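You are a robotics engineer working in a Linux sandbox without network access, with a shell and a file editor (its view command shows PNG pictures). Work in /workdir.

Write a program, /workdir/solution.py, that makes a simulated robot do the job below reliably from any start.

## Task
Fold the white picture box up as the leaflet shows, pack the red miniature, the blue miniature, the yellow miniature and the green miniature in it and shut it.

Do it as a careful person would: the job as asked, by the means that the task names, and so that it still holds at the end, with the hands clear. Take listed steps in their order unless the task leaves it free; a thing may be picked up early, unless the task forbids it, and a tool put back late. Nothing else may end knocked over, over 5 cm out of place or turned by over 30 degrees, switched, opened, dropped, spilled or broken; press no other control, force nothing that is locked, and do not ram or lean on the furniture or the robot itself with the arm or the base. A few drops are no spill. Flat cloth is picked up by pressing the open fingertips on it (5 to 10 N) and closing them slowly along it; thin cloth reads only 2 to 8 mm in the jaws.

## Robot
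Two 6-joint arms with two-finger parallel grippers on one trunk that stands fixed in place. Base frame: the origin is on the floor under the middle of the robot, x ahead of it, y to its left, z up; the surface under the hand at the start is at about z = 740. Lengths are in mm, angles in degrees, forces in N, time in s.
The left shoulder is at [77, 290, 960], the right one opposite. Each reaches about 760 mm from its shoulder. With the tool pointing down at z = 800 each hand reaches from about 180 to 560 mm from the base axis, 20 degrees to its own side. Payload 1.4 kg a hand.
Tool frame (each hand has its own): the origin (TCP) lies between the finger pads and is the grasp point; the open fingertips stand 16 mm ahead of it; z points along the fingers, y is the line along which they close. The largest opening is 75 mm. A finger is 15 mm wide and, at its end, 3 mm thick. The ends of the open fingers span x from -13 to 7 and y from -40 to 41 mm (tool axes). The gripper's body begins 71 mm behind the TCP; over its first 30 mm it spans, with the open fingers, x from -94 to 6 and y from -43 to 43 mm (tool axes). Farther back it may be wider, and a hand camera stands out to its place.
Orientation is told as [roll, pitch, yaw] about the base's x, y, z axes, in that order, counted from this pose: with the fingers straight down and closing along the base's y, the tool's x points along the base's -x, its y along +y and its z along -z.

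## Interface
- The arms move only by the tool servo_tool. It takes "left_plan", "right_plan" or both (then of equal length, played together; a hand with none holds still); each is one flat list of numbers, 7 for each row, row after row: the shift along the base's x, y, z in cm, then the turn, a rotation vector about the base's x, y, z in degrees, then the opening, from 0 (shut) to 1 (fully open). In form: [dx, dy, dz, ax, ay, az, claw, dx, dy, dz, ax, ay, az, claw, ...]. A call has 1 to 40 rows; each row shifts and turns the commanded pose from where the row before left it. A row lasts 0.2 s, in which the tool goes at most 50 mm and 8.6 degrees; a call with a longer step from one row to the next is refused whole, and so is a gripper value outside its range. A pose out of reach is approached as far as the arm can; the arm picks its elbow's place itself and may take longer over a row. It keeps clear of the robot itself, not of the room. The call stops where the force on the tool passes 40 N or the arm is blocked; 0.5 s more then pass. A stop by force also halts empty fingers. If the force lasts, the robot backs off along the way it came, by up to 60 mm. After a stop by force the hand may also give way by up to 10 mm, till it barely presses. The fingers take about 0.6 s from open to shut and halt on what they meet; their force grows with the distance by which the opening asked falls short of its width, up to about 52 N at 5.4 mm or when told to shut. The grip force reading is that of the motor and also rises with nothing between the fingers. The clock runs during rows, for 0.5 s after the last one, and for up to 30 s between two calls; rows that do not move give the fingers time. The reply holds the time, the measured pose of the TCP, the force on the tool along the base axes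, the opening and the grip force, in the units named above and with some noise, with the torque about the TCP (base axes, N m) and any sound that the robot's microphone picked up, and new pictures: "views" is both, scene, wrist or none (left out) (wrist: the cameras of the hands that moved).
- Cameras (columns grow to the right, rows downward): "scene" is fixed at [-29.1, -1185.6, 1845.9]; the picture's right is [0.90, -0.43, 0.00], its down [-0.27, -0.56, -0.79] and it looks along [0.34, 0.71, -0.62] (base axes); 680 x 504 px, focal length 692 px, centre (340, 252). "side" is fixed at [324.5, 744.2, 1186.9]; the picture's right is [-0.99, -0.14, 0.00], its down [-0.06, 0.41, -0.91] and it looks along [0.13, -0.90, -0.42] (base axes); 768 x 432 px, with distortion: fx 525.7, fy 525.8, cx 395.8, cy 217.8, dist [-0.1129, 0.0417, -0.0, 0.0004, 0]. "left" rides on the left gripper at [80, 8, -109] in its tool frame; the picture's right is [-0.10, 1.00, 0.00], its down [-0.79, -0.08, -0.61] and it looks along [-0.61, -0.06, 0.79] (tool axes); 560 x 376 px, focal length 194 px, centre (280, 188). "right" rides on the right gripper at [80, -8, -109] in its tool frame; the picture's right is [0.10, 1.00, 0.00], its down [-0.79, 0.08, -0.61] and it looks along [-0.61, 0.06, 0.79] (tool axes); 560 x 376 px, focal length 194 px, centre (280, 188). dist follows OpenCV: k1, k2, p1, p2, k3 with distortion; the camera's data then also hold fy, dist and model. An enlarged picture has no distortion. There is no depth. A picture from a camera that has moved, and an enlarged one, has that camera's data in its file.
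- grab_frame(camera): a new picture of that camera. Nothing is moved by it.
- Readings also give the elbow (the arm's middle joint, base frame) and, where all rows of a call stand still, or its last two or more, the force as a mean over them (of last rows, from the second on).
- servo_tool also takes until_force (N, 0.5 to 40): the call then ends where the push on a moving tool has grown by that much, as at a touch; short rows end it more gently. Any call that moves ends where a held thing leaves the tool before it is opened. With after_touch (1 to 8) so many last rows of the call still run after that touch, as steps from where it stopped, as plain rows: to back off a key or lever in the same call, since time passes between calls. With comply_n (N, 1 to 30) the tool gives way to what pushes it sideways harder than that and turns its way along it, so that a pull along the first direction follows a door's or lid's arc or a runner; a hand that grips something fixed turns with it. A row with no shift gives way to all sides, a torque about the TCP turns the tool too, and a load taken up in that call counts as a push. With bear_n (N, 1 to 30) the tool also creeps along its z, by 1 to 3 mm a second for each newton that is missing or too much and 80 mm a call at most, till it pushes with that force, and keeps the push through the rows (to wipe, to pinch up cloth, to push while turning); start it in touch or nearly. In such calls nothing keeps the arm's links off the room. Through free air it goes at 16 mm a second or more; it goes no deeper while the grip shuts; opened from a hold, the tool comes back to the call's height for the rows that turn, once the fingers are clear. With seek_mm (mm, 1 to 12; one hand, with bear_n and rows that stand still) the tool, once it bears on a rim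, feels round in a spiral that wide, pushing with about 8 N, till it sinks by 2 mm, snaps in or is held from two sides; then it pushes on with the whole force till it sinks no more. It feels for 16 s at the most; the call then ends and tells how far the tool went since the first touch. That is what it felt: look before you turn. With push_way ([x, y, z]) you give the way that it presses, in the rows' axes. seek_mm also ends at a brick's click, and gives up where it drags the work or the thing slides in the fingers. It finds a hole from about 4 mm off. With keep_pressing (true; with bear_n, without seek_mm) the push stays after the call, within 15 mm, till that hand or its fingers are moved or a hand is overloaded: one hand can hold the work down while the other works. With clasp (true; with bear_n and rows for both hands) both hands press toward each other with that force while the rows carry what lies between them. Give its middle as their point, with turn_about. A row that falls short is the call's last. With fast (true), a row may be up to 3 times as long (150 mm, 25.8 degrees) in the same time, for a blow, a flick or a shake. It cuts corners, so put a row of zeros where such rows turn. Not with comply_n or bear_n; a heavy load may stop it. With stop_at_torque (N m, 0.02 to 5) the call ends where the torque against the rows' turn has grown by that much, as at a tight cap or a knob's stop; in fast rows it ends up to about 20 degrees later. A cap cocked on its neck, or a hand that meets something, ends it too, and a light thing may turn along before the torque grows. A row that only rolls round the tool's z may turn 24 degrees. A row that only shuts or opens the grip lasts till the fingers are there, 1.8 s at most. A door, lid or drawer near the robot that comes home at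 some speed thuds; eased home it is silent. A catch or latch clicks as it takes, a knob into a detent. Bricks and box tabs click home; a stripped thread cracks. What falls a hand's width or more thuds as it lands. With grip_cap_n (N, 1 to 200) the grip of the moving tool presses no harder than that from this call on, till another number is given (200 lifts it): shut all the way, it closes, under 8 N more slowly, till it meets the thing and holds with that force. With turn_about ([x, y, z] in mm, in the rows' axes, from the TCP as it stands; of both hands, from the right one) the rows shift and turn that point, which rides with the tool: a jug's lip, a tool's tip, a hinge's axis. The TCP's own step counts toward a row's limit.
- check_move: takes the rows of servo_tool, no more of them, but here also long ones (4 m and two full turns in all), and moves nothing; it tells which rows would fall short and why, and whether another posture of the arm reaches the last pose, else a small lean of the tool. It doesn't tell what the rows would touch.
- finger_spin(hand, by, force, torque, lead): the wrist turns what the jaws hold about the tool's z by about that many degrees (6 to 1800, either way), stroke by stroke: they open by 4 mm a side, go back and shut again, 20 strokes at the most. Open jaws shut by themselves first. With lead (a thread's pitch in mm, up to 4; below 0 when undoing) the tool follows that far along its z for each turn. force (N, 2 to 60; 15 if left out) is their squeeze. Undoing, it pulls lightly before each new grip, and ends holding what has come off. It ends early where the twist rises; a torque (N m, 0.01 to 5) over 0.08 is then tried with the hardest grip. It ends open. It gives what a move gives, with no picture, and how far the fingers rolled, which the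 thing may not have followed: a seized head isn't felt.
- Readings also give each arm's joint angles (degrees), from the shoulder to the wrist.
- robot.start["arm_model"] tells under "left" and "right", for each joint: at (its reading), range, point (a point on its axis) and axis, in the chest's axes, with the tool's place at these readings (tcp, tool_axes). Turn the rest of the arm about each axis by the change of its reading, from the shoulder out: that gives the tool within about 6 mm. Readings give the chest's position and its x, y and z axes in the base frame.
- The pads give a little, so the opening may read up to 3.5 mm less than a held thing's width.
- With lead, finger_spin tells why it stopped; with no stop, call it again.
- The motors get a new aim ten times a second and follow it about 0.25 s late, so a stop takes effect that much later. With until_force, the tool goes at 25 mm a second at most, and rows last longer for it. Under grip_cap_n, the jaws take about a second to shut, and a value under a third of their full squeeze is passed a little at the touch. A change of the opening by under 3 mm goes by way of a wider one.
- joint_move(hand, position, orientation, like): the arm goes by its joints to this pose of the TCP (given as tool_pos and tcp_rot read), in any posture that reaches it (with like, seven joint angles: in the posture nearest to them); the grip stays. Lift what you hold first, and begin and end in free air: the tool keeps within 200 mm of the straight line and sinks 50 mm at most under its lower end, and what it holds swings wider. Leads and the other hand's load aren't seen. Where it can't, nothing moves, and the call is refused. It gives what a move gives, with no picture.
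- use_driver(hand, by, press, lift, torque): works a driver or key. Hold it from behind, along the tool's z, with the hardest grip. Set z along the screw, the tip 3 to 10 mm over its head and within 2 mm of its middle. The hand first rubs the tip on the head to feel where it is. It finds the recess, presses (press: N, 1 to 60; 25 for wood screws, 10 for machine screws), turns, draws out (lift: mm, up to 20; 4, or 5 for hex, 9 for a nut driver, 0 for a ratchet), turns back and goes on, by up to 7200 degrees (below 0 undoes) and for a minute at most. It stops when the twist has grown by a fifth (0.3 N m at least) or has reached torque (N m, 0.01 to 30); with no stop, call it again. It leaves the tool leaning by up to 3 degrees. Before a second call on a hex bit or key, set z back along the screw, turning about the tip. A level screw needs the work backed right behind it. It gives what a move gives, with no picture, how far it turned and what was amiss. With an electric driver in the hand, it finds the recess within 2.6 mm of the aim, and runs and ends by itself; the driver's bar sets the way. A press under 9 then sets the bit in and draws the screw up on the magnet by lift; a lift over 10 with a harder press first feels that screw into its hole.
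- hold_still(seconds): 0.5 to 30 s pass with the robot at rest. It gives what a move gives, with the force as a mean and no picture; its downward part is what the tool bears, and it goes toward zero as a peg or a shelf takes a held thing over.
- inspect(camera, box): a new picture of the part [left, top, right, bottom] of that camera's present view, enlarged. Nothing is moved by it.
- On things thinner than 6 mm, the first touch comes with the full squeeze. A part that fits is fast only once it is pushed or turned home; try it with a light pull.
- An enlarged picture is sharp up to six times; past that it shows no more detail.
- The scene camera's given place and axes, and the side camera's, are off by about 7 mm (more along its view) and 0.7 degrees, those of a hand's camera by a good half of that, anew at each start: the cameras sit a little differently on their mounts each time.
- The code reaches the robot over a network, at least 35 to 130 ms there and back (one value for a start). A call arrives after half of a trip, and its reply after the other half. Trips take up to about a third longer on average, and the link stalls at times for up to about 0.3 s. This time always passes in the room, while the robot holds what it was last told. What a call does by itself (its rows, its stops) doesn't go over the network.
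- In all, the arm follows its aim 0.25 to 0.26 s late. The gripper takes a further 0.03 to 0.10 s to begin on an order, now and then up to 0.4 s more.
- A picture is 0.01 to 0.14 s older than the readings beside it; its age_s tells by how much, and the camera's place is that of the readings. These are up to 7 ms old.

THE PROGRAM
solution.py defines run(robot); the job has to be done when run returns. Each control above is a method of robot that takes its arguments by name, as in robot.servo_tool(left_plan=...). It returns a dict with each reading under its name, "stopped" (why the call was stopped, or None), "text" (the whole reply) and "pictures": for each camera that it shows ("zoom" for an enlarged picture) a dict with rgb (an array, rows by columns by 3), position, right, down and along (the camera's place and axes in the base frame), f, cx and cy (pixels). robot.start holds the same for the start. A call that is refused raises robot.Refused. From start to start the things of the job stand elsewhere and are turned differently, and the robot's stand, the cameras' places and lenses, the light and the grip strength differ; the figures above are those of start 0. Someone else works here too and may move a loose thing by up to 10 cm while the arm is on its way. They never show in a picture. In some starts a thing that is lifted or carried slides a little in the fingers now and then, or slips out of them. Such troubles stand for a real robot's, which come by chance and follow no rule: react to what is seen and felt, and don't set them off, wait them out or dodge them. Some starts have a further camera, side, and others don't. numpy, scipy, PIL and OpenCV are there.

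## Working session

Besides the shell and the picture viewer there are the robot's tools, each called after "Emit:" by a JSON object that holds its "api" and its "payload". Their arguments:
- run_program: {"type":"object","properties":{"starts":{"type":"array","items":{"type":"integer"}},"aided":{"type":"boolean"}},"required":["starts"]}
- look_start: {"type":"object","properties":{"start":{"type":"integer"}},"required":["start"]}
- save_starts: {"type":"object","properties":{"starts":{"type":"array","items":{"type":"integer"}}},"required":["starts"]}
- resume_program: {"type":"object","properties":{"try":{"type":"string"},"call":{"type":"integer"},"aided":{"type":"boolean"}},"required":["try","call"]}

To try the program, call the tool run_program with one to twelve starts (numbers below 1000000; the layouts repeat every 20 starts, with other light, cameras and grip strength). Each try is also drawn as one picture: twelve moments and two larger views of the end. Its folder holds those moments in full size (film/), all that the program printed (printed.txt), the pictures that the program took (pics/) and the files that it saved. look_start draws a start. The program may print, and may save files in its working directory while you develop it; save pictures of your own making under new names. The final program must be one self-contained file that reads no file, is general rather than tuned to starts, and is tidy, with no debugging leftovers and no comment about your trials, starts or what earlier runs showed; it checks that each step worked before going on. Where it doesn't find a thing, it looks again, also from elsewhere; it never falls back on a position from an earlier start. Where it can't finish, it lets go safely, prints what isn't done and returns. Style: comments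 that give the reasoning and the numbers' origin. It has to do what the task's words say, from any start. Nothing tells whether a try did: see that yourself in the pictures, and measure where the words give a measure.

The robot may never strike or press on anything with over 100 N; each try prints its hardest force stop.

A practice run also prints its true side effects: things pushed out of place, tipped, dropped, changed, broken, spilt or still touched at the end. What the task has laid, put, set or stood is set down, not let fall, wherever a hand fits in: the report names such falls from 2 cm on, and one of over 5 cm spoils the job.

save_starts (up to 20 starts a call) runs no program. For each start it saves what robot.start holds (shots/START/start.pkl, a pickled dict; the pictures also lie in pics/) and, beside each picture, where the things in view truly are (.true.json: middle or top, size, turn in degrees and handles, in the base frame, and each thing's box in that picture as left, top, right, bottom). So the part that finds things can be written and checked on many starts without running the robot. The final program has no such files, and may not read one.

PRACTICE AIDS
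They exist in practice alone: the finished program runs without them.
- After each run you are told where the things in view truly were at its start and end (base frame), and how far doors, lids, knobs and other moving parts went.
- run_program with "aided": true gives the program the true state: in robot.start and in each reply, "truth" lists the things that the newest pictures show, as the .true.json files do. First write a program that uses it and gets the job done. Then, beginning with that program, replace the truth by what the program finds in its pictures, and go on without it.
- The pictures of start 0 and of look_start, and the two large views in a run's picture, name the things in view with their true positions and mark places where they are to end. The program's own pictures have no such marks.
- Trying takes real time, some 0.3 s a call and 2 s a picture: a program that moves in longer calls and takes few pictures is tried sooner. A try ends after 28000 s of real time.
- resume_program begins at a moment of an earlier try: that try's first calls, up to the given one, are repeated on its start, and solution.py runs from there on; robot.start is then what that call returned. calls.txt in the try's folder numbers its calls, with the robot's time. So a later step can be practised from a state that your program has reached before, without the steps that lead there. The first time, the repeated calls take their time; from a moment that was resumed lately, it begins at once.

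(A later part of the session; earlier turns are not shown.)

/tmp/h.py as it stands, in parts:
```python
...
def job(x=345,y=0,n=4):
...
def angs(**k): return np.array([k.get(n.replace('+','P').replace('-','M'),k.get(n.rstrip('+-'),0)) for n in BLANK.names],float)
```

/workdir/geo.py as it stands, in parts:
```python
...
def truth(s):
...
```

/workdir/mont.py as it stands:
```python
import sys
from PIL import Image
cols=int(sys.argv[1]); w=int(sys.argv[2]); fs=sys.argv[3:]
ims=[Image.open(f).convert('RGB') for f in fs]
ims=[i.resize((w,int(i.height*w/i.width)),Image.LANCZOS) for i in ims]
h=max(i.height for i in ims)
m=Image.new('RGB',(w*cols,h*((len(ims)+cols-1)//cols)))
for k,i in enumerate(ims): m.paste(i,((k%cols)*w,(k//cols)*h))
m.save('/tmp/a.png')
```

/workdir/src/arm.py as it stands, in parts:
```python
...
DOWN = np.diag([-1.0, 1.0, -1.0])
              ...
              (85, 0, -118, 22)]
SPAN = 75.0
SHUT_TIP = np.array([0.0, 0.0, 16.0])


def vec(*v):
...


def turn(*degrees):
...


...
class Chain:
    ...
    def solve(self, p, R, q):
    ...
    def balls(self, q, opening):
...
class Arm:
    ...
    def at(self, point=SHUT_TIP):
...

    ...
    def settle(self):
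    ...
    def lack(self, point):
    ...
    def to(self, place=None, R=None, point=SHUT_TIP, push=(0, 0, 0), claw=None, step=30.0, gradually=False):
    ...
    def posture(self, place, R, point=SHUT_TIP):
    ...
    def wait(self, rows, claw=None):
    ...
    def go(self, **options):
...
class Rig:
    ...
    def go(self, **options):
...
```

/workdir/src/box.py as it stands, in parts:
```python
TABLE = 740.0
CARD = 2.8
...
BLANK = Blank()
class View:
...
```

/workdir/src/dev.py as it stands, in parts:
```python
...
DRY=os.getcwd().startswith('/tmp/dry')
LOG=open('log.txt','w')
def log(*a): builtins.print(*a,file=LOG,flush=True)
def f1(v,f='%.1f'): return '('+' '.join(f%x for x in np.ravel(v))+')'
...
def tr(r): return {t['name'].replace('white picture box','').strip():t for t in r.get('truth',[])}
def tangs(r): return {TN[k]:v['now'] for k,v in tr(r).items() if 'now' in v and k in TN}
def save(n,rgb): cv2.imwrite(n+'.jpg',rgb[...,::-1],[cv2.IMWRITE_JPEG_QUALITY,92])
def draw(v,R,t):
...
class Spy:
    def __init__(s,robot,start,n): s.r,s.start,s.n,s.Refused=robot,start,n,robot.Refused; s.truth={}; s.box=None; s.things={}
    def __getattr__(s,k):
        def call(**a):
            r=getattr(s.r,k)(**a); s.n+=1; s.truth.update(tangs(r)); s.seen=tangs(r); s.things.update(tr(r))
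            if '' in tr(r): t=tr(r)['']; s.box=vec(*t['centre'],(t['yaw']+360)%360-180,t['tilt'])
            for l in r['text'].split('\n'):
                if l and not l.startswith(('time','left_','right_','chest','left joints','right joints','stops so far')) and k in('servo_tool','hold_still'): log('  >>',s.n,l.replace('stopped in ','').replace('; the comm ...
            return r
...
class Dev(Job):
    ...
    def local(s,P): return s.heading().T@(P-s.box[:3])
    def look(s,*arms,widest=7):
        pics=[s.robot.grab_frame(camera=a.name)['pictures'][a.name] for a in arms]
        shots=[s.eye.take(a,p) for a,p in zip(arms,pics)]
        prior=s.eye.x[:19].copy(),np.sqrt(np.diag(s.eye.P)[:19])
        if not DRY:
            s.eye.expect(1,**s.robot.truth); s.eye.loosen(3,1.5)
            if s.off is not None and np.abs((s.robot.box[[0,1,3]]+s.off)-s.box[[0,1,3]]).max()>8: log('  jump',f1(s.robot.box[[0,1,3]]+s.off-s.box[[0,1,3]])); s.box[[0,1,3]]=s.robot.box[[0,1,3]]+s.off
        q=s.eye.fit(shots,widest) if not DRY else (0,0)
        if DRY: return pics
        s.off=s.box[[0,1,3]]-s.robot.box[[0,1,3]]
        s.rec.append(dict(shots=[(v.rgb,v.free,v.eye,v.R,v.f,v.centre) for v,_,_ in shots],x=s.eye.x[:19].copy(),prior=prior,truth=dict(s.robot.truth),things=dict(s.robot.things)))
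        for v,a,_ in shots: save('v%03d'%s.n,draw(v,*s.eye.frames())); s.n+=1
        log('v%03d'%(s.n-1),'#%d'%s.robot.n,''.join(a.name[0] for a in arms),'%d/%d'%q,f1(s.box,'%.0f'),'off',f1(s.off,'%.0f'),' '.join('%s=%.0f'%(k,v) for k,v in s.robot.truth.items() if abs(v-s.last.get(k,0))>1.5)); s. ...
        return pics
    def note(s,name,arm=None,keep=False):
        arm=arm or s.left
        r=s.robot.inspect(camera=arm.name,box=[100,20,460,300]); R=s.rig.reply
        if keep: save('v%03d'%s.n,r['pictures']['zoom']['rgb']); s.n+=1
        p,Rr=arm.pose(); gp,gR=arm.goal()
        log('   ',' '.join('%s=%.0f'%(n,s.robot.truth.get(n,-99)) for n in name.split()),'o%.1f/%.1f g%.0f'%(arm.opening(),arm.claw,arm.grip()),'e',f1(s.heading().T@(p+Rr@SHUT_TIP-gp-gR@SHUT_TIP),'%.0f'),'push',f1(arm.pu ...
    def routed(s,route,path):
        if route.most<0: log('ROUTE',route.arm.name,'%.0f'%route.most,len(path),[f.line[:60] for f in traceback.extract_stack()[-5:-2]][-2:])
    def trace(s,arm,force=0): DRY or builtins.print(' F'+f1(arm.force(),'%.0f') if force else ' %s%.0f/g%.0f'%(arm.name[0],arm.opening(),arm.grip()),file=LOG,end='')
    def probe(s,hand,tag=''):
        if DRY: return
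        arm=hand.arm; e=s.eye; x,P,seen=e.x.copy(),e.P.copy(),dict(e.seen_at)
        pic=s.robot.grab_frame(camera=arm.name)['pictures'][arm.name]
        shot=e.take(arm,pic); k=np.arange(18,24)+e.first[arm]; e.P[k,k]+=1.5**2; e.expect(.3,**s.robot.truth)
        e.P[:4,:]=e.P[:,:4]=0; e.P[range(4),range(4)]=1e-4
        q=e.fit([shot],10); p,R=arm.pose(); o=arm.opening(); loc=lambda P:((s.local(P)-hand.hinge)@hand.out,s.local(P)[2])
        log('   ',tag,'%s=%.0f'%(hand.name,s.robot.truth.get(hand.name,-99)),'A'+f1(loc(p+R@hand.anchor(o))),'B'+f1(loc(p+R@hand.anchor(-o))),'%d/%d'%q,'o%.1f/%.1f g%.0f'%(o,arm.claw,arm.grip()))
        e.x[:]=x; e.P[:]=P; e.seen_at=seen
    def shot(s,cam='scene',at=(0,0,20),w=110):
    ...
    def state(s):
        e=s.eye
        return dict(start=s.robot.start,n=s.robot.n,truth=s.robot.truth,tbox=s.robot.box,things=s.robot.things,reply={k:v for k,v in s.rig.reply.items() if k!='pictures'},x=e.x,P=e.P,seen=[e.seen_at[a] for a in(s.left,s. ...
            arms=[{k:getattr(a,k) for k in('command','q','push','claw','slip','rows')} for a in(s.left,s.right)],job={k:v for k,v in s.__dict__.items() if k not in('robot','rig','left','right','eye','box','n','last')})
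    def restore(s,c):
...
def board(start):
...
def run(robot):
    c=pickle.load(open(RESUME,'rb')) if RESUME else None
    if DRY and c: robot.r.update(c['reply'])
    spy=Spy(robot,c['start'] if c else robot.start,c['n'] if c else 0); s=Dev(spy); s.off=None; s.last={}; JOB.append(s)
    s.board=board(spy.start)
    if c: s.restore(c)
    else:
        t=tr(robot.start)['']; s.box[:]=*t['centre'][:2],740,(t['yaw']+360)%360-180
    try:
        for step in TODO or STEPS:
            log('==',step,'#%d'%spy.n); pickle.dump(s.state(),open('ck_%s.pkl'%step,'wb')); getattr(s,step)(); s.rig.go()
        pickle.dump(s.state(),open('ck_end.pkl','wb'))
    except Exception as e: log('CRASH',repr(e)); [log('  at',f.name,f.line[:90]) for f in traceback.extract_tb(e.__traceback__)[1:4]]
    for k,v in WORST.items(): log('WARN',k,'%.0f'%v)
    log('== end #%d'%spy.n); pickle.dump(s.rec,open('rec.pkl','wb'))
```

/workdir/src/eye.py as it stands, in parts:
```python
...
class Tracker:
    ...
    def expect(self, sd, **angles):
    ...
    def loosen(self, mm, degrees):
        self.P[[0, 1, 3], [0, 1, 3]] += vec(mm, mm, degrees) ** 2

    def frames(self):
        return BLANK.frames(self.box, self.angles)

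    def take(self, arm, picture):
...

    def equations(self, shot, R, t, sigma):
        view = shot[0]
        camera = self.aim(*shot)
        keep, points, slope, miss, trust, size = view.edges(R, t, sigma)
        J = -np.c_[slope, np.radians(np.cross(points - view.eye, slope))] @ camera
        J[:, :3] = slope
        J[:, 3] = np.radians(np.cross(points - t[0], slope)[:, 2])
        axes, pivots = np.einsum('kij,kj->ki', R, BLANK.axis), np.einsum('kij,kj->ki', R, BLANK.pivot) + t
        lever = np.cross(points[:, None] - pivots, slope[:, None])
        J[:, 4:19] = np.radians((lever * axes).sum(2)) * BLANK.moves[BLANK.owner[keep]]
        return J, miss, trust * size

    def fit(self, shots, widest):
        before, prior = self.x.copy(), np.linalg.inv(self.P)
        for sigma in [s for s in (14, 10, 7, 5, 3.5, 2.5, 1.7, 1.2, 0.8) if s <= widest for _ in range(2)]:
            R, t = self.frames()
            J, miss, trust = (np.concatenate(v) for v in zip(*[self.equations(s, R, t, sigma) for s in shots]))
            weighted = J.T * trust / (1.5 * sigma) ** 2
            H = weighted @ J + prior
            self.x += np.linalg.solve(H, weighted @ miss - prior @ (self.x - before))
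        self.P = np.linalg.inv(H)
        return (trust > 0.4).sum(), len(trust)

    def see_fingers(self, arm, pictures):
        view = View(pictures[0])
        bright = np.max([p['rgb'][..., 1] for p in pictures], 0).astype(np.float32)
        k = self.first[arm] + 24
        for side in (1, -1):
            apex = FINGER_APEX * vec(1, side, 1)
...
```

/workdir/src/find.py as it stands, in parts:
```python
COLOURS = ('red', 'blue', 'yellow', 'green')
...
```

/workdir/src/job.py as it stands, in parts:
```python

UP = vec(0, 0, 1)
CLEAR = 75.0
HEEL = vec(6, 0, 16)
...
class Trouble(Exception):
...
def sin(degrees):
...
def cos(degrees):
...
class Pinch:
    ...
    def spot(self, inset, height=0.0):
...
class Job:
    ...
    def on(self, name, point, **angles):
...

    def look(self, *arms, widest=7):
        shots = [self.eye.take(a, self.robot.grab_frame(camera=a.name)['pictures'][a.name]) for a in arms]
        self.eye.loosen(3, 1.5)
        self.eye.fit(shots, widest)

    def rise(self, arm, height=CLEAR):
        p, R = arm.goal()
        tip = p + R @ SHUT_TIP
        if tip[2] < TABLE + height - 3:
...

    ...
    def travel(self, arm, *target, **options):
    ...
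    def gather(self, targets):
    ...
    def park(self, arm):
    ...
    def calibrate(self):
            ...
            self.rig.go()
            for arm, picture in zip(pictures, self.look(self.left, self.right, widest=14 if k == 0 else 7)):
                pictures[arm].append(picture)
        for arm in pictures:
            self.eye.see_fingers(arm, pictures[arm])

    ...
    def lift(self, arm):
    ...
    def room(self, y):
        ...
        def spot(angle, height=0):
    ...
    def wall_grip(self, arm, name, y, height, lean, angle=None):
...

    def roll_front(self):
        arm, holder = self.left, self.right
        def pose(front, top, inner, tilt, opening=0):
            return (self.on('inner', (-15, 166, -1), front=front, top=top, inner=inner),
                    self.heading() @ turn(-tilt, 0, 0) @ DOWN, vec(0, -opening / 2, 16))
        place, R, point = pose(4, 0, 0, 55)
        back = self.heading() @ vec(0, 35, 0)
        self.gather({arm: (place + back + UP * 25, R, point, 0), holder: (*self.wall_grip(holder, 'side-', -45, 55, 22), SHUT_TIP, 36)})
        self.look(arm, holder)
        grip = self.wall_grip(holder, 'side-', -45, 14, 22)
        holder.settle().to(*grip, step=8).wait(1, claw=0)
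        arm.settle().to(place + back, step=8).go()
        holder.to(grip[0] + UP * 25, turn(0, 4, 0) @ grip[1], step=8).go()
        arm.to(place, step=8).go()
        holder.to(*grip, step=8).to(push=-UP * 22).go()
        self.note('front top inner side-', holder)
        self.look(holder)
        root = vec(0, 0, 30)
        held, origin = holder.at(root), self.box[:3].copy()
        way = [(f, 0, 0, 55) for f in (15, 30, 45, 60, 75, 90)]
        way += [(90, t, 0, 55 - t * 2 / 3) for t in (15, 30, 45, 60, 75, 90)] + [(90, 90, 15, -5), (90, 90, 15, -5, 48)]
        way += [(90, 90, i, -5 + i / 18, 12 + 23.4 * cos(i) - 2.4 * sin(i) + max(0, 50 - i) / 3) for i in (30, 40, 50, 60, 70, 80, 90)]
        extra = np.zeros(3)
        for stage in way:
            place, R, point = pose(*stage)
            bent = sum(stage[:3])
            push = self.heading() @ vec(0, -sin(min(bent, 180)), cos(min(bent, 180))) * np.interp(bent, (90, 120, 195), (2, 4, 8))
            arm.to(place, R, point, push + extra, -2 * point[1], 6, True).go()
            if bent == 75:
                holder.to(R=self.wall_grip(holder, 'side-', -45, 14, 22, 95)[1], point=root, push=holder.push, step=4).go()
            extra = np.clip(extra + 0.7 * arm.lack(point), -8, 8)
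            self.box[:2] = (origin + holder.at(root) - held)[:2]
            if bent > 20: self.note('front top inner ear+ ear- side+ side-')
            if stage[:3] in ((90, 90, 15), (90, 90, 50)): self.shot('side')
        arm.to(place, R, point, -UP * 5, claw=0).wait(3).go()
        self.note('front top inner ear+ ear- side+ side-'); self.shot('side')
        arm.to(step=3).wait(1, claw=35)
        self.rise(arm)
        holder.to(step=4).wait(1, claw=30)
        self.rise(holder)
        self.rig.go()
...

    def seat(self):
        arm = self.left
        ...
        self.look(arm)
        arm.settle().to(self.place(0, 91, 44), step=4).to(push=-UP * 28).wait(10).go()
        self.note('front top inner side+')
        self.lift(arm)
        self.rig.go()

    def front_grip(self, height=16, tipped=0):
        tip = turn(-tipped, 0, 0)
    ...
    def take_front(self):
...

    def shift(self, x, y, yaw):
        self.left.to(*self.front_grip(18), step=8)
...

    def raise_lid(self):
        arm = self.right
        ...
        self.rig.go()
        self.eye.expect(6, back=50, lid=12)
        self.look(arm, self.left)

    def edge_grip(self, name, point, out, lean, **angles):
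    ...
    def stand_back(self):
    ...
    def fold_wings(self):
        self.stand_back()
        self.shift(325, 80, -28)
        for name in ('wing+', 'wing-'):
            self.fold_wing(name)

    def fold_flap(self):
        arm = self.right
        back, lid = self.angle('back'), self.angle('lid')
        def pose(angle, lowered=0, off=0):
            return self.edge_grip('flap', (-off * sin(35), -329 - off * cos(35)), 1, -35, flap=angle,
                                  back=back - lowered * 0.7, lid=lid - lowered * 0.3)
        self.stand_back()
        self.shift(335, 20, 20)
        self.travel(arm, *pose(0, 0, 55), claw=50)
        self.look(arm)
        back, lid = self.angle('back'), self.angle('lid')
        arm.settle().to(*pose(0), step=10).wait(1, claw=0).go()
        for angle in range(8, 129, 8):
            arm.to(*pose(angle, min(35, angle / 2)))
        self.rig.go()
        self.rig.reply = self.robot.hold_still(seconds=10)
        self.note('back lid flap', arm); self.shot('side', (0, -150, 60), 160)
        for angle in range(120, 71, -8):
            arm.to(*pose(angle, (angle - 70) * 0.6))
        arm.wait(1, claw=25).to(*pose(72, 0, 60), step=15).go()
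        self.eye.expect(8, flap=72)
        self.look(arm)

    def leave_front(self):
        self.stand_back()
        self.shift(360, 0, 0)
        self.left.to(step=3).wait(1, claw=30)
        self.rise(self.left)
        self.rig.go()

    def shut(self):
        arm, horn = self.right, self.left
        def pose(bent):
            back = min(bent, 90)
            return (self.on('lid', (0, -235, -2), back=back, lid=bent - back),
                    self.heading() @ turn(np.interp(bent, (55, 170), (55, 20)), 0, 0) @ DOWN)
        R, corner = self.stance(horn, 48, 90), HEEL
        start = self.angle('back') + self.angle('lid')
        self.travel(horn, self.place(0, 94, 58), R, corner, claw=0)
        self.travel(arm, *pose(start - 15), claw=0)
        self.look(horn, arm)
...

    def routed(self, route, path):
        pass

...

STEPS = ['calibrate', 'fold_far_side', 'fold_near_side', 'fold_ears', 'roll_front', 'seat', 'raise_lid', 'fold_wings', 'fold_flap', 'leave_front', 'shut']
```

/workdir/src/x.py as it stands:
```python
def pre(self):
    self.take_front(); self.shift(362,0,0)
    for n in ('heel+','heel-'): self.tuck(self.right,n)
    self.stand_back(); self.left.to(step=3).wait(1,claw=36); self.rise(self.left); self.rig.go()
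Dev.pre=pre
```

```bash
cd /workdir; python3 - <<'E'
s=open('/workdir/src/eye.py').read()
s=s.replace("""    def equations(self, shot, R, t, sigma):""","""    def doubts(self):
        return np.sqrt(np.diag(self.P)[4:19])

    def equations(self, shot, R, t, sigma, panels):""").replace("view.edges(R, t, sigma)\n","view.edges(R, t, sigma, panels)\n")
old=s[s.index("    def fit(self"):s.index("    def see_fingers")]
s=s.replace(old,'''    def anneal(self, shots, before, prior, widest, panels=None):
        for sigma in [s for s in (14, 10, 7, 5, 3.5, 2.5, 1.7, 1.2, 0.8) if s <= widest for _ in range(2)]:
            R, t = self.frames()
            J, miss, trust = (np.concatenate(v) for v in zip(*[self.equations(s, R, t, sigma, panels) for s in shots]))
            weighted = J.T * trust / (1.5 * sigma) ** 2
            H = weighted @ J + prior
            self.x += np.linalg.solve(H, weighted @ miss - prior @ (self.x - before))
        return H, trust

    def support(self, shots, angles, panels):
        R, t = BLANK.frames(self.box, angles)
        edges = [view.edges(R, t, 1.7, panels) for view, _, _ in shots]
        return sum(((trust - 0.35) * size).sum() for *_, trust, size in edges)

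    def scan(self, shots, unsure):
        beam = [(0.0, self.angles.copy())]
        for i, doubt in zip(np.flatnonzero(unsure), self.doubts()[unsure]):
            later = unsure & BLANK.moves[:, i] & (np.arange(len(unsure)) > i)
            panels = BLANK.moves[:, i] & ~BLANK.moves[:, later].any(1)
            out = np.cross(UP, BLANK.axis[i])[:2]
            reach = np.abs((BLANK.spot[panels[BLANK.owner]] - BLANK.pivot[i, :2]) @ out).max()
            tries = []
            for score, angles in beam:
                for off in np.arange(-3 * doubt, 3 * doubt, np.degrees(2.5 / max(reach, 20))):
                    bent = angles.copy()
                    bent[i] += off
                    if bent[i] > -15:
                        tries.append((score + self.support(shots, bent, panels) - (off / doubt) ** 2, bent))
            beam = sorted(tries, key=lambda entry: -entry[0])[:10 if later.any() else 1]
        self.angles[:] = beam[0][1]

    def fit(self, shots, widest):
        before, prior = self.x.copy(), np.linalg.inv(self.P)
        unsure = self.doubts() > 4
        H, trust = self.anneal(shots, before, prior, widest, ~BLANK.moves[:, unsure].any(1))
        if unsure.any():
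            self.scan(shots, unsure)
            H, trust = self.anneal(shots, before, prior, 2.5)
        self.P = np.linalg.inv(H)
        return (trust > 0.4).sum(), len(trust)

''')
s=s.replace("""        self.P[[0, 1, 3], [0, 1, 3]] += vec(mm, mm, degrees) ** 2
""","""        self.P[[0, 1, 3], [0, 1, 3]] += vec(mm, mm, degrees) ** 2
        hinges = 4 + np.flatnonzero(self.doubts() < 2)
        self.P[hinges, hinges] += 0.7 ** 2
""")
open('/workdir/src/eye.py','w').write(s)
s=open('/workdir/src/arm.py').read()
s=s.replace("SPAN = 75.0\n","SPAN = 75.0\nUP = np.array([0.0, 0.0, 1.0])\n")
open('/workdir/src/arm.py','w').write(s)

s=open('/workdir/src/job.py').read()
s=s.replace("UP = vec(0, 0, 1)\n","")
old=s[s.index("    def look(self"):s.index("    def rise(self")]
s=s.replace(old,'''    def look(self, *arms, widest=7):
        shots = [self.eye.take(a, self.robot.grab_frame(camera=a.name)['pictures'][a.name]) for a in arms]
        self.eye.loosen(3, 1.5)
        self.looked(shots, 0)
        self.looked(shots, self.eye.fit(shots, widest))
        return [view for view, _, _ in shots]

''')
s=s.replace("""            for arm, picture in zip(pictures, self.look(self.left, self.right, widest=14 if k == 0 else 7)):
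                pictures[arm].append(picture)
""","""            for arm, view in zip(pictures, self.look(self.left, self.right, widest=14 if k == 0 else 7)):
                pictures[arm].append(view)
""")
old=s[s.index("    def roll_front(self"):s.index("    def seat(self")]
s=s.replace(old,'''    def roll_front(self):
        arm, holder = self.left, self.right
        def pose(front, top, inner, tilt, opening=0):
            return (self.on('inner', (-15, np.interp(front, (20, 70), (168, 161)), -1), front=front, top=top, inner=inner),
                    self.heading() @ turn(-tilt, 0, 0) @ DOWN, vec(0, -opening / 2, 16))
        def grip(height, angle=None):
            return self.wall_grip(holder, 'side-', -50, height, 25, angle)
        back = self.heading() @ vec(0, 35, 0)
        place, R, point = pose(4, 0, 0, 55)
        self.gather({arm: (place + back + UP * 25, R, point, 0), holder: (*grip(55), SHUT_TIP, 36)})
        self.look(arm, holder)
        place = pose(4, 0, 0, 55)[0]
        holder.settle().to(*grip(14), step=8).wait(1, claw=0)
        arm.settle().to(place + back, step=8).go()
        holder.to(grip(14)[0] + UP * 25, turn(0, 4, 0) @ grip(14)[1], step=8).go()
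        arm.to(place, step=8).go()
        holder.to(*grip(14), step=8).to(push=vec(2, 2, -22)).go()
        self.eye.expect(3, front=6)
        self.look(holder)
        root = vec(0, 0, 30)
        held, origin = holder.at(root), self.box[:3].copy()
        way = [(front, 0, 0, 55) for front in (15, 30, 45, 60, 75, 90)]
        way += [(90, top, 0, 55 - top) for top in (15, 30, 45, 60)]
        way += [(90, 68, 0, -10, opening) for opening in (0, 16, 32)]
        extra = np.zeros(3)
        for stage in way:
            place, R, point = pose(*stage)
            bent = sum(stage[:3])
            push = self.heading() @ vec(0, -sin(bent), cos(bent)) * np.interp(bent, (90, 120, 160), (2, 6, 8))
            arm.to(place, R, point, push + extra, -2 * point[1], 6, True).go()
            if bent == 75:
                holder.to(R=grip(14, 95)[1], point=root, push=holder.push, step=4).go()
            extra = np.clip(extra + 0.7 * arm.lack(point), -8, 8)
            self.box[:2] = (origin + holder.at(root) - held)[:2]
            if bent in (90, 150, 158): self.note('front top inner ear+ ear- side+ side-')
        place, R, point = pose(90, 90, 20, -2, 30)
        arm.to(place, R, point, -UP * 15, 30, 4, True).wait(15).go()
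        self.note('front top inner ear+ ear- side+ side-')
        holder.to(step=4).wait(1, claw=24)
        arm.wait(15).go()
        self.rise(holder)
        self.rig.go()
        self.note('front top inner ear+ ear- side+ side-')
        for opening, height, down in ((27, 24, 12), (24, 22, 11), (21, 20, 10), (18, 18, 9), (15, 17, 8), (12, 16, 8), (9, 16, 8)):
            arm.to(self.place(-15, 98, height), self.heading() @ DOWN, vec(0, opening / 2, 16), -UP * down, opening, 3, True).wait(1).go()
        self.note('front top inner ear+ ear- side+ side-')
        arm.wait(4, claw=6).go()
        for rock in (6, 12, -6, -12, 0):
            arm.to(self.place(-15, 93.5, 14), self.heading() @ turn(rock, 0, 0) @ DOWN, push=-UP * 12, step=3).wait(4).go()
        self.note('front top inner ear+ ear- side+ side-')
        arm.to(step=3).wait(3, claw=70)
        self.rise(arm)
        self.rig.go()
        self.eye.expect(2, front=90, top=80, inner=100, **{'side+': 89, 'side-': 89, 'ear+': 90, 'ear-': 90})
        self.eye.loosen(5, 2)
        self.look(arm, holder)

''')
s=s.replace("""        self.note('front top inner side+')
        self.lift(arm)
        self.rig.go()
""","""        self.note('front top inner side+')
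        self.lift(arm)
        self.rig.go()
        self.eye.expect(1, front=90, top=90, inner=90)
""")
old=s[s.index("    def shift(self"):s.index("    def raise_lid(self")]
s=s.replace(old,'''    def shift(self, x, y, yaw, lifted=8):
        self.left.to(*self.front_grip(16 + lifted, -1), step=8)
        self.box[[0, 1, 3]] = x, y, yaw
        self.left.to(*self.front_grip(16 + lifted, -1), step=8).to(*self.front_grip(), step=4).to(push=-UP * 14).go()
        self.eye.loosen(4, 2)

''')
s=s.replace("self.eye.expect(6, back=50, lid=12)\n        self.look(arm, self.left)","self.eye.expect(8, back=45, lid=15)\n        self.stand_back()\n        self.look(arm, self.left)")
s=s.replace("""        self.stand_back()
        self.shift(325, 80, -28)
""","""        self.shift(325, 80, -28)
        self.look(self.left, self.right)
""")
old=s[s.index("    def fold_flap(self"):s.index("    def routed(self")]
s=s.replace(old,'''    def fold_flap(self):
        arm = self.right
        def pose(angle, lowered=0, off=0):
            return self.edge_grip('flap', (-off * sin(35), -329 - off * cos(35)), 1, -35, flap=angle,
                                  back=self.angle('back') - lowered)
        self.stand_back()
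        self.shift(335, 20, 20)
        self.look(arm, self.left)
        self.travel(arm, *pose(0, 0, 55), claw=50)
        self.look(arm)
        arm.settle().to(*pose(0), step=10).wait(1, claw=0).go()
        low = max(0, self.angle('back') + self.angle('lid') - 36)
        for angle in range(8, 113, 8):
            arm.to(*pose(angle, min(low, angle / 2)))
        self.rig.go()
        self.rig.reply = self.robot.hold_still(seconds=10)
        self.note('back lid flap', arm)
        for angle in range(104, 63, -8):
            arm.to(*pose(angle, low * np.interp(angle, (64, 104), (0.5, 1))))
        arm.wait(1, claw=30).to(*pose(64, low / 2, 60), step=15).go()
        self.eye.expect(8, flap=65, back=self.angle('back') - low / 2)
        self.eye.expect(4.5, lid=self.angle('lid'))
        self.stand_back()
        self.look(arm, self.left)

    def leave_front(self):
        self.left.to(step=3).wait(1, claw=36)
        self.rise(self.left)
        self.rig.go()

    def survey(self):
        self.minis = {}
        for aside in (0, 110, -110):
            R = turn(0, -20, 0) @ DOWN
            self.gather({arm: (vec(430, aside + arm.own * 130, TABLE + 210), R, SHUT_TIP, SPAN) for arm in (self.left, self.right)})
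            views = self.look(self.left, self.right)
            for colour in COLOURS:
                found = [(np.linalg.norm(pose[:3] - view.eye), pose) for view in views
                         for pose in [self.find_mini(view, colour)] if pose is not None]
                if found:
                    self.minis[colour] = min(found, key=lambda entry: entry[0])[1]
            if len(self.minis) == len(COLOURS):
                return
        raise Trouble('a miniature is not to be seen')

    def find_mini(self, view, colour):
        return find_mini(view, colour)

    def mini_grip(self, pose, tilt, height=0):
        heading = turn(0, 0, pose[3])
        return pose[:3] + heading @ vec(-5 - 0.3 * height, 0, 2 + 6 * sin(tilt) + height), heading @ turn(0, -tilt, 0) @ DOWN

    def reach_for(self, pose):
        for tilt in range(6, 43, 3):
            for arm in sorted((self.left, self.right), key=lambda arm: -arm.own * pose[1]):
                try:
                    if min(arm.chain.room(arm.posture(*self.mini_grip(pose, tilt, h))) for h in (0, 55)) > 3:
                        return arm, tilt
                except Unreachable:
                    pass
        raise Trouble('a miniature is out of reach')

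    def stow(self, colour, slot):
        arm, tilt = self.reach_for(self.minis[colour])
        self.park(self.right if arm is self.left else self.left)
        self.travel(arm, *self.mini_grip(self.minis[colour], tilt, 50), claw=SPAN)
        pose = self.find_mini(self.look(arm)[0], colour)
        arm.settle().to(*self.mini_grip(pose, tilt, 20), step=10).to(*self.mini_grip(pose, tilt), step=5).wait(1, claw=44).go()
        self.note('', arm)
        arm.to(*self.mini_grip(pose, tilt, 55), step=10).go()
        self.note('', arm)
        def over(height):
            place, R = self.mini_grip(vec(*self.place(*slot, CARD), self.box[3]), tilt)
            return place + UP * height, R
        self.travel(arm, *over(62))
        self.look(arm)
        arm.settle().to(*over(15), step=8).to(*over(0), step=3).to(push=-UP * 3).go()
        self.note('', arm)
        arm.wait(2, claw=58).to(*over(70), step=10).go()
        self.stowed(colour, self.look(arm)[0])

    def pack(self):
        self.survey()
        middle = np.mean(list(self.minis.values()), 0)
        self.park(self.right)
        self.take_front()
        self.shift(max(360, middle[0] - 172), np.clip(middle[1] - 15, -100, 120), 0)
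        self.leave_front()
        self.look(self.left)
        for colour, slot in zip(COLOURS, ((39, -32), (-39, -32), (39, 32), (-39, 32))):
            self.stow(colour, slot)

    def bring(self):
        self.park(self.right)
        self.take_front()
        self.shift(360, 20, 0, 2)
        self.leave_front()
        self.look(self.left, self.right)

    def shut(self):
        arm, horn = self.right, self.left
        def pose(bent):
            back = min(bent, 90)
            return (self.on('lid', (0, np.interp(bent, (55, 110), (-305, -235)), -2), back=back, lid=bent - back),
                    self.heading() @ turn(np.interp(bent, (55, 165), (55, 28)), 0, 0) @ DOWN)
        corner = vec(0, 6, 16)
        def guide(tilt, height=0):
            return self.place(0, 93.5, 42 + height), self.heading() @ turn(-tilt, 0, 0) @ DOWN, corner
        def press(bent, force):
            arm.to(*pose(bent), push=self.heading() @ vec(0, sin(bent), cos(bent)) * force, step=5).go()
            self.note('back lid flap wing+ wing-', arm)
        start = self.angle('back') + self.angle('lid')
        self.travel(horn, *guide(55, 15), claw=8)
        self.travel(arm, self.on('lid', (0, -305, -30)), pose(start)[1], claw=0)
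        self.look(horn, arm)
        horn.settle().to(*guide(55), step=3).to(point=corner, push=-UP * 8).go()
        for bent in np.arange(start - 10, 135, 6):
            arm.to(*pose(bent), step=15)
        for bent in (140, 148, 155, 160, 164):
            press(bent, 2.5)
        self.shot('side', (0, 60, 50), 90)
        for tilt, force in ((45, 10), (35, 13), (25, 16), (15, 18)):
            horn.to(*guide(tilt), -UP * force, step=3).go()
            self.note('back lid flap')
        self.shot('side', (0, 60, 50), 90); self.shot('left')
        for bent, force in ((168, 4), (171, 6), (174, 8), (175, 10)):
            press(bent, force)
        self.shot('side', (0, 60, 50), 90)
        horn.to(point=corner, step=3).to(*guide(25, 12), step=3).to(*guide(35, 70), step=15).go()
        press(180, 20)
        self.rig.reply = self.robot.hold_still(seconds=20)
        self.note('back lid flap wing+ wing-', arm); self.shot('side', (0, 60, 50), 90)
        arm.to(step=3)
        self.rise(arm, 130)
        self.rig.go()
        self.eye.expect(4.5, back=87, lid=91)
        self.eye.expect(2, flap=88)
        self.look(arm, horn)
        self.rig.reply = self.robot.hold_still(seconds=20)
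        self.note('back lid flap wing+ wing-', arm); self.shot('side', (0, 60, 50), 90)

    def looked(self, shots, quality):
        pass

    def stowed(self, colour, view):
        pass

''')
s=s.replace("'fold_flap', 'leave_front', 'shut']","'fold_flap', 'leave_front', 'pack', 'bring', 'shut']")
open('/workdir/src/job.py','w').write(s)

s=open('/workdir/src/eye.py').read()
s=s.replace("""    def see_fingers(self, arm, pictures):
        view = View(pictures[0])
        bright = np.max([p['rgb'][..., 1] for p in pictures], 0)""","""    def see_fingers(self, arm, views):
        view = copy.copy(views[0])
        bright = np.max([v.rgb[..., 1] for v in views], 0)""")
open('/workdir/src/eye.py','w').write(s)
s=open('/workdir/src/arm.py').read()
s="import copy\n\n"+s
open('/workdir/src/arm.py','w').write(s)

s=open('/workdir/src/dev.py').read()
old=s[s.index("    def look(s,*arms"):s.index("    def note(s,name")]
s=s.replace(old,'''    def look(s,*arms,widest=7):
        if DRY: return [View(s.robot.start['pictures'][a.name]) for a in arms]
        s.robot.fresh={}
        return Job.look(s,*arms,widest=widest)
    def refresh(s):
        for c in ('scene','side'):
            if c in s.robot.start['pictures']: s.robot.inspect(camera=c,box=[20,20,660,420])
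    def looked(s,shots,q):
        e=s.eye
        if q==0:
            s.before=e.x.copy(),e.P.copy(),[e.seen_at[a] for a in(s.left,s.right)]
            if (e.doubts()>4).any(): s.refresh()
            return
        T=s.robot.fresh; bad={k:s.angle(k)-v for k,v in T.items() if abs(s.angle(k)-v)>3.5}
        off=s.box[[0,1,3]]-s.robot.box[[0,1,3]]; s.off=off if s.off is None else s.off
        s.rec.append(dict(shots=[(v.rgb,v.free,a.name,qq,a.slip.copy(),v.f,v.centre) for v,a,qq in shots],before=s.before,x=e.x.copy(),truth=dict(T),box=s.robot.box,things=dict(s.robot.things),n=s.n))
        for v,a,_ in shots: save('v%03d'%s.n,draw(v,*e.frames())); s.n+=1
        new={k:v for k,v in T.items() if abs(v-s.last.get(k,0))>2.5}; s.last.update(new)
        log('v%03d'%(s.n-1),'#%d'%s.robot.n,''.join(a.name[0] for _,a,_ in shots),'%d/%d'%q,f1(s.box[[0,1,3]],'%.0f'),'off',f1(off,'%.0f'),' '.join('%s=%.0f'%kv for kv in new.items()),'ERR '*bool(bad)+' '.join('%s%+.0f'%kv for kv in bad.items()))
        worst={k:T[k] for k,v in bad.items() if abs(v)>9}
        if ASSIST and (worst or np.abs(off-s.off).max()>9):
            log('  ASSIST'); e.x[:],e.P[:]=s.before[:2]; e.expect(1,**T); s.box[[0,1,3]]=s.robot.box[[0,1,3]]+s.off; e.fit(shots,5)
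    def tmini(s,colour):
        t=s.robot.things[colour+' miniature']; return vec(*t['centre'][:2],t['centre'][2]-8,t['yaw']%180-90)
    def find_mini(s,view,colour):
        if DRY: return s.tmini(colour)
        p=Job.find_mini(s,view,colour); log('    ',colour,None if p is None else f1(p-s.tmini(colour),'%.0f')); return p
    def stowed(s,colour,view):
        if DRY: return
        t=s.tmini(colour); b=s.robot.box; p=find_mini(view,colour,TABLE+CARD)
        log('     in box',f1(turn(0,0,-b[3])@(t[:3]-vec(*b[:2],740)),'%.0f'),'%.0f'%(t[3]-b[3]),'seen',None if p is None else f1(s.local(p[:3]),'%.0f'))
''')
s=s.replace("s.truth={}; s.box=None","s.fresh={}; s.truth={}; s.box=None").replace("s.seen=tangs(r)","s.fresh.update(tangs(r))")
s=s.replace("'%s=%.0f'%(n,s.robot.truth.get(n,-99)) for n in name.split()","'%s=%.0f%s'%(n,s.robot.truth.get(n,-99),'?'*(n not in s.robot.fresh)) for n in name.split()")
s=s.replace("        r=s.robot.inspect(camera=arm.name,box=[100,20,460,300]); R=s.rig.reply\n","        s.robot.fresh={}; R=s.rig.reply\n        for c in (arm.name,'side','scene'):\n            if c in s.robot.start['pictures'] and any(n not in s.robot.fresh for n in name.split()): r=s.robot.inspect(camera=c,box=[20,20,540,360])\n")
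s=s.replace("        if keep: save('v%03d'%s.n,r['pictures']['zoom']['rgb']); s.n+=1\n","")
s=s.replace("LOG=open(","ASSIST=True\nLOG=open(")
s=s.replace("    s.board=board(spy.start)\n","    s.board=board(spy.start); spy.things.update(tr(spy.start))\n")
s=s.replace("'n','last')","'n','last','before')")
open('/workdir/src/dev.py','w').write(s)
open('/workdir/src/x.py','w').write('''def pre(self):
    self.eye.expect(8, back=45, lid=15); self.stand_back(); self.look(self.right,self.left)
Dev.pre=pre
''')
E
./mk 4 068 fold_wings pre fold_wings fold_flap leave_front pack bring shut
```

```text
resume try 068_start4 call 441
dry ok
    back=3? lid=15 flap=1 o11.0/8.0 g15 e (-0 18 -21) push (0 0 -10) F (-2 3 13)
    back=3? lid=15 flap=1 o11.0/8.0 g15 e (-5 23 -24) push (0 0 -13) F (-2 3 13)
    back=3? lid=15 flap=1 o11.0/8.0 g15 e (-8 26 -26) push (0 0 -16) F (-2 3 13)
    back=3? lid=15 flap=1 o11.0/8.0 g15 e (-12 24 -33) push (0 0 -18) F (-2 3 13)
    back=3? lid=15 flap=1 wing+=0 wing-=1 o3.0/0.0 g15 e (-2 -6 -19) push (0 1 -4) F (-5 3 0)
    back=3? lid=15 flap=1 wing+=0 wing-=1 o3.0/0.0 g15 e (-7 -13 -28) push (0 1 -6) F (-5 3 0)
    back=3? lid=15 flap=1 wing+=0 wing-=1 o3.0/0.0 g15 e (-12 -22 -37) push (0 1 -8) F (-5 3 0)
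    back=3? lid=15 flap=1 wing+=0 wing-=1 o3.0/0.0 g15 e (-14 -28 -44) push (0 1 -10) F (-5 3 0)
    back=3? lid=15 flap=1 wing+=0 wing-=1 o3.0/0.0 g15 e (-31 -67 -77) push (0 0 -20) F (-5 3 0)
    back=3? lid=15 flap=1 wing+=0 wing-=1 o3.0/0.0 g15 e (-31 -67 -77) push (0 0 -20) F (-5 3 0)
    back=3? lid=15 flap=1 wing+=0 wing-=1 o3.0/0.0 g15 e (0 0 4) push (0 0 0) F (-5 3 0)
WARN ('stand', 'right', ('self.fold_wing(name)', 'arm.settle().to(*pose(start), step=10).wait(1, claw=0).go()')) 119
```

```bash
cd /workdir; sed -i "s#grep -v '^   \[ a-z+=0-9-\]\* o\[0-9\]'#grep -v ' push ('#" mk; ./mk 4 068 fold_wings pre fold_wings fold_flap leave_front pack bring shut; cat > /tmp/t2.py <<'E'
exec(open('/tmp/h.py').read())
j=job(); j.eye.angles[:]=angs(side=90,ear=90,heel=90,front=90,top=90,inner=90,back=43,lid=15)
arm=j.right; ch=arm.chain
for box in((325,80,-28),(335,70,-24),(345,60,-20)):
  j.box[[0,1,3]]=box
  for name,side in(('wing+',1),('wing-',-1)):
    s=''
    for ang,off in((0,50),(0,0),(50,0),(100,0),(145,0),(85,55)):
      P,R=j.edge_grip(name, (side * (110 + off * sin(10)), -285 - off * cos(10)), side, 10, **{name: ang})
      try: q=arm.posture(P,R)
      except Exception as x: s+=' X'; continue
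      b=ch.balls(q,50)[:20]; k=(b[:,0]-b[:,3]).argmin(); s+=' | %.0f x%.0f z%.0f'%(ch.room(q),b[k,0]-b[k,3],b[k,2]-b[k,3])
    print(box,name,s)
E
python3 /tmp/t2.py
```

```text
resume try 068_start4 call 441
dry ok
WARN ('stand', 'right', ('self.fold_wing(name)', 'arm.settle().to(*pose(start), step=10).wait(1, claw=0).go()')) 119
(325, 80, -28) wing+  | 34 x210 z1039 | 48 x214 z997 | 42 x215 z982 | 47 x211 z1106 | 37 x137 z1081 | 32 x221 z1028
(325, 80, -28) wing-  | 38 x-55 z1047 | 32 x-31 z1007 | 46 x26 z1095 | 47 x73 z977 | 38 x57 z986 | 34 x67 z1157
(335, 70, -24) wing+  | 30 x241 z1039 | 42 x244 z997 | 38 x246 z982 | 45 x236 z1106 | 38 x160 z1081 | 30 x255 z1028
(335, 70, -24) wing-  | 32 x-27 z1050 | 25 x-7 z1053 | 41 x43 z1094 | 46 x99 z977 | 39 x82 z986 | 34 x85 z1157
(345, 60, -20) wing+  | 24 x272 z1039 | 36 x273 z997 | 34 x277 z982 | 43 x263 z1107 | 28 x185 z1082 | 27 x284 z1160
(345, 60, -20) wing-  | 27 x-0 z1094 | 20 x13 z1051 | 37 x60 z1093 | 45 x127 z977 | 42 x109 z986 | 33 x104 z1157
```

Emit:
{"api": "resume_program", "payload": {"try": "068_start4", "call": 441, "aided": true}}

```text
start 4: the program ran to its end; ended at 894 s after 73 calls; force stops 0; side effects: none; picture: runs/069_start4/film.png
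truly, at the start (base frame, mm): white picture box middle [328.0, 4.0, 741.0], turned 170.0 degrees; red miniature middle [573.0, -113.0, 754.0], turned 85.0 degrees; white picture box inside top [327.0, 3.0, 743.0], turned 170.0 degrees; blue miniature middle [585.0, -31.0, 754.0], turned 80.0 degrees; yellow miniature middle [596.0, 50.0, 754.0], turned 83.0 degrees; green miniature middle [607.0, 131.0, 754.0], turned 79.0 degrees; white picture box back wall middle [308.0, -110.0, 741.0], turned to -0.0 degrees (shut 90.0, open 0.0); white picture box inner wall middle [355.0, 164.0, 741.0], turned to 0.0 degrees (shut 90.0, open 0.0); white picture box wall top middle [351.0, 142.0, 741.0], turned to 0.0 degrees (shut 90.0, open 0.0); white picture box front wall middle [347.0, 119.0, 741.0], turned to -0.0 degrees (shut 90.0, open 0.0); white picture box left back ear middle [417.0, -128.0, 741.0], turned to 0.0 degrees (shut 90.0, open 0.0); white picture box lid middle [289.0, -220.0, 741.0], turned to 0.0 degrees (shut 90.0, open 0.0); white picture box right back ear middle [199.0, -91.0, 741.0], turned to 0.0 degrees (shut 90.0, open 0.0); white picture box right front ear middle [238.0, 139.0, 741.0], turned to 0.0 degrees (shut 90.0, open 0.0); white picture box left front ear middle [457.0, 101.0, 741.0], turned to 0.0 degrees (shut 90.0, open 0.0); white picture box left lid wing middle [389.0, -239.0, 741.0], turned to 0.0 degrees (shut 90.0, open 0.0)
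truly, at the end (base frame, mm): white picture box middle [336.0, 11.0, 741.0], turned -163.0 degrees; red miniature middle [573.0, -113.0, 754.0], turned 85.0 degrees; white picture box inside top [336.0, 9.0, 743.0], turned -163.0 degrees; blue miniature middle [585.0, -31.0, 754.0], turned 80.0 degrees; yellow miniature middle [596.0, 50.0, 754.0], turned 83.0 degrees; green miniature middle [607.0, 131.0, 754.0], turned 79.0 degrees; white picture box lid flap middle [411.0, -244.0, 896.0], turned to 65.6 degrees (shut 90.0, open 0.0); white picture box lid middle [392.0, -180.0, 823.0], turned to 1.1 degrees (shut 90.0, open 0.0); white picture box left lid wing middle [475.0, -148.0, 837.0], turned to 85.4 degrees (shut 90.0, open 0.0); white picture box right lid wing middle [295.0, -210.0, 825.0], turned to 1.0 degrees (shut 90.0, open 0.0); white picture box left side middle [424.0, 37.0, 761.0], turned to 88.8 degrees (shut 90.0, open 0.0); white picture box left back ear middle [429.0, -60.0, 761.0], turned to 86.9 degrees (shut 90.0, open 0.0); white picture box wall top middle [309.0, 100.0, 781.0], turned to 86.0 degrees (shut 90.0, open 0.0); white picture box back wall middle [368.0, -97.0, 754.0], turned to 38.0 degrees (shut 90.0, open 0.0); white picture box inner wall middle [310.0, 97.0, 762.0], turned to 92.9 degrees (shut 90.0, open 0.0); white picture box front wall middle [308.0, 103.0, 761.0], turned to 89.2 degrees (shut 90.0, open 0.0)
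truly, parts that move: white picture box back wall turns from 90 (shut) to 0 (open) degrees: -0 at the start, -0 to 90.7 on the way, 38 at the end; white picture box inner wall turns from 90 (shut) to 0 (open) degrees: 0 at the start, 0 to 93.5 on the way, 92.9 at the end; white picture box wall top turns from 90 (shut) to 0 (open) degrees: 0 at the start, 0 to 90.3 on the way, 86 at the end; white picture box front wall turns from 90 (shut) to 0 (open) degrees: -0 at the start, -0 to 90.6 on the way, 89.2 at the end; white picture box left back ear turns from 90 (shut) to 0 (open) degrees: 0 at the start, 0 to 145.9 on the way, 86.9 at the end; white picture box lid turns from 90 (shut) to 0 (open) degrees: 0 at the start, -6.7 to 32.3 on the way, 1.1 at the end; white picture box right back ear turns from 90 (shut) to 0 (open) degrees: 0 at the start, 0 to 155.6 on the way, 90.6 at the end; white picture box right front ear turns from 90 (shut) to 0 (open) degrees: 0 at the start, 0 to 90 on the way, 89.5 at the end
```

```bash
cd /workdir; ./lg 4
```

```text
== pre #441
v001 #446 rl 276/354 (359 20 -2) off (-2 8 1) top=88 inner=93 front=91 ear-=90 side-=89 side+=89 heel-=91 heel+=87 back=44 
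== fold_wings #446
v003 #449 lr 175/384 (341 77 -25) off (-5 15 -0)  
v004 #451 r 143/319 (342 76 -25) off (-4 14 -0) lid=14 
    back=42? lid=14 flap=1 wing+=-2 o2.2/0.0 g55 e (-1 0 -2) push (0 0 0) F (1 -1 3)
    back=42? lid=-7 flap=-10 wing+=143 o2.4/0.0 g55 e (9 -8 -2) push (0 0 0) F (9 -1 1)
v005 zoom right
v006 #466 r 198/474 (346 80 -25) off (2 17 2) wing+=86 lid=-0 ERR flap+5 lid+12
  ASSIST
v007 #468 r 75/365 (332 65 -23) off (-12 1 4)  
  ASSIST
  >> 469 right hand OOR: row 4 (row 4: the arm would meet the robot's body; short by 8.0 mm and 0.0 degrees)
    back=42? lid=-0 flap=-1 wing-=1 o50.2/0.0 g0 e (-9 -19 16) push (0 0 0) F (-1 -1 3)
  >> 473 right hand OOR: row 21 (row 21: the arm would meet the robot's body; short by 2.0 mm and 4.0 degrees)
  >> 474 right hand OOR: row 1 (row 1: the arm would meet the robot's body; short by 2.0 mm and 4.0 degrees)
    back=42? lid=-0 flap=-1 wing-=1 o0.0/0.0 g40 e (-33 -11 25) push (0 0 0) F (-1 0 -2)
v008 zoom right
v009 #483 r 150/409 (335 69 -24) off (-9 5 3)  ERR wing-+78
  ASSIST
== fold_flap #483
v011 #487 rl 253/504 (334 19 18) off (-2 8 1) back=41 
v012 #489 r 201/525 (335 20 18) off (-1 9 1)  
    back=41? lid=2 flap=112 o1.9/0.0 g55 e (1 -1 1) push (0 0 0) F (-0 -1 4)
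v014 #501 rl 366/551 (333 20 18) off (-3 9 2) flap=66 back=38 
== leave_front #501
== pack #502
v016 #506 lr 478/594 (335 16 18) off (-1 5 1)  
     red (3 14 0 5)
     red (5 14 0 7)
     blue None
     blue None
     yellow (-1 12 0 -1)
     yellow None
     green (-3 13 0 7)
     green None
v018 #510 lr 389/520 (336 19 18) off (-0 8 1)  
     red (2 17 0 -7)
     red None
     blue None
     blue None
     yellow (-1 14 0 -1)
     yellow None
     green (-1 14 0 -5)
     green (3 17 0 6)
v020 #514 lr 433/566 (337 16 18) off (1 5 1)  
     red (8 12 0 5)
     red None
     blue None
     blue None
     yellow (1 13 0 5)
     yellow None
     green (-1 11 0 3)
     green None
CRASH Trouble('a miniature is not to be seen')
  at pack self.survey()
  at survey raise Trouble('a miniature is not to be seen')
== end #514
```

```bash
cd /workdir; python3 mont.py 3 560 runs/069_start4/v0{15,16,04,06,07,14}.jpg; python3 - <<'E'
import pickle,numpy as np,cv2
r=pickle.load(open('/workdir/runs/069_start4/rec.pkl','rb'))
for rec in r[-3:]:
  for sh in rec['shots']:
    rgb=sh[0].astype(float); L=np.log(cv2.GaussianBlur(rgb,(0,0),.7)+8); red,blue=L[...,0]-L[...,1],L[...,2]-L[...,1]
    m=(blue>.2)&(blue-red>.4); print(m.sum(),(m&(sh[1]>0)).sum(),np.percentile(red[m],(10,50,90)).round(2),np.percentile(blue[m],(10,50,90)).round(2))
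E
```

```text
687 687 [-0.36 -0.25 -0.16] [0.34 0.43 0.52]
757 757 [-0.42 -0.3  -0.21] [0.31 0.46 0.53]
690 690 [-0.34 -0.25 -0.17] [0.34 0.44 0.52]
753 753 [-0.41 -0.3  -0.21] [0.24 0.43 0.5 ]
702 702 [-0.37 -0.27 -0.18] [0.35 0.46 0.55]
766 766 [-0.41 -0.29 -0.2 ] [0.31 0.45 0.51]
```

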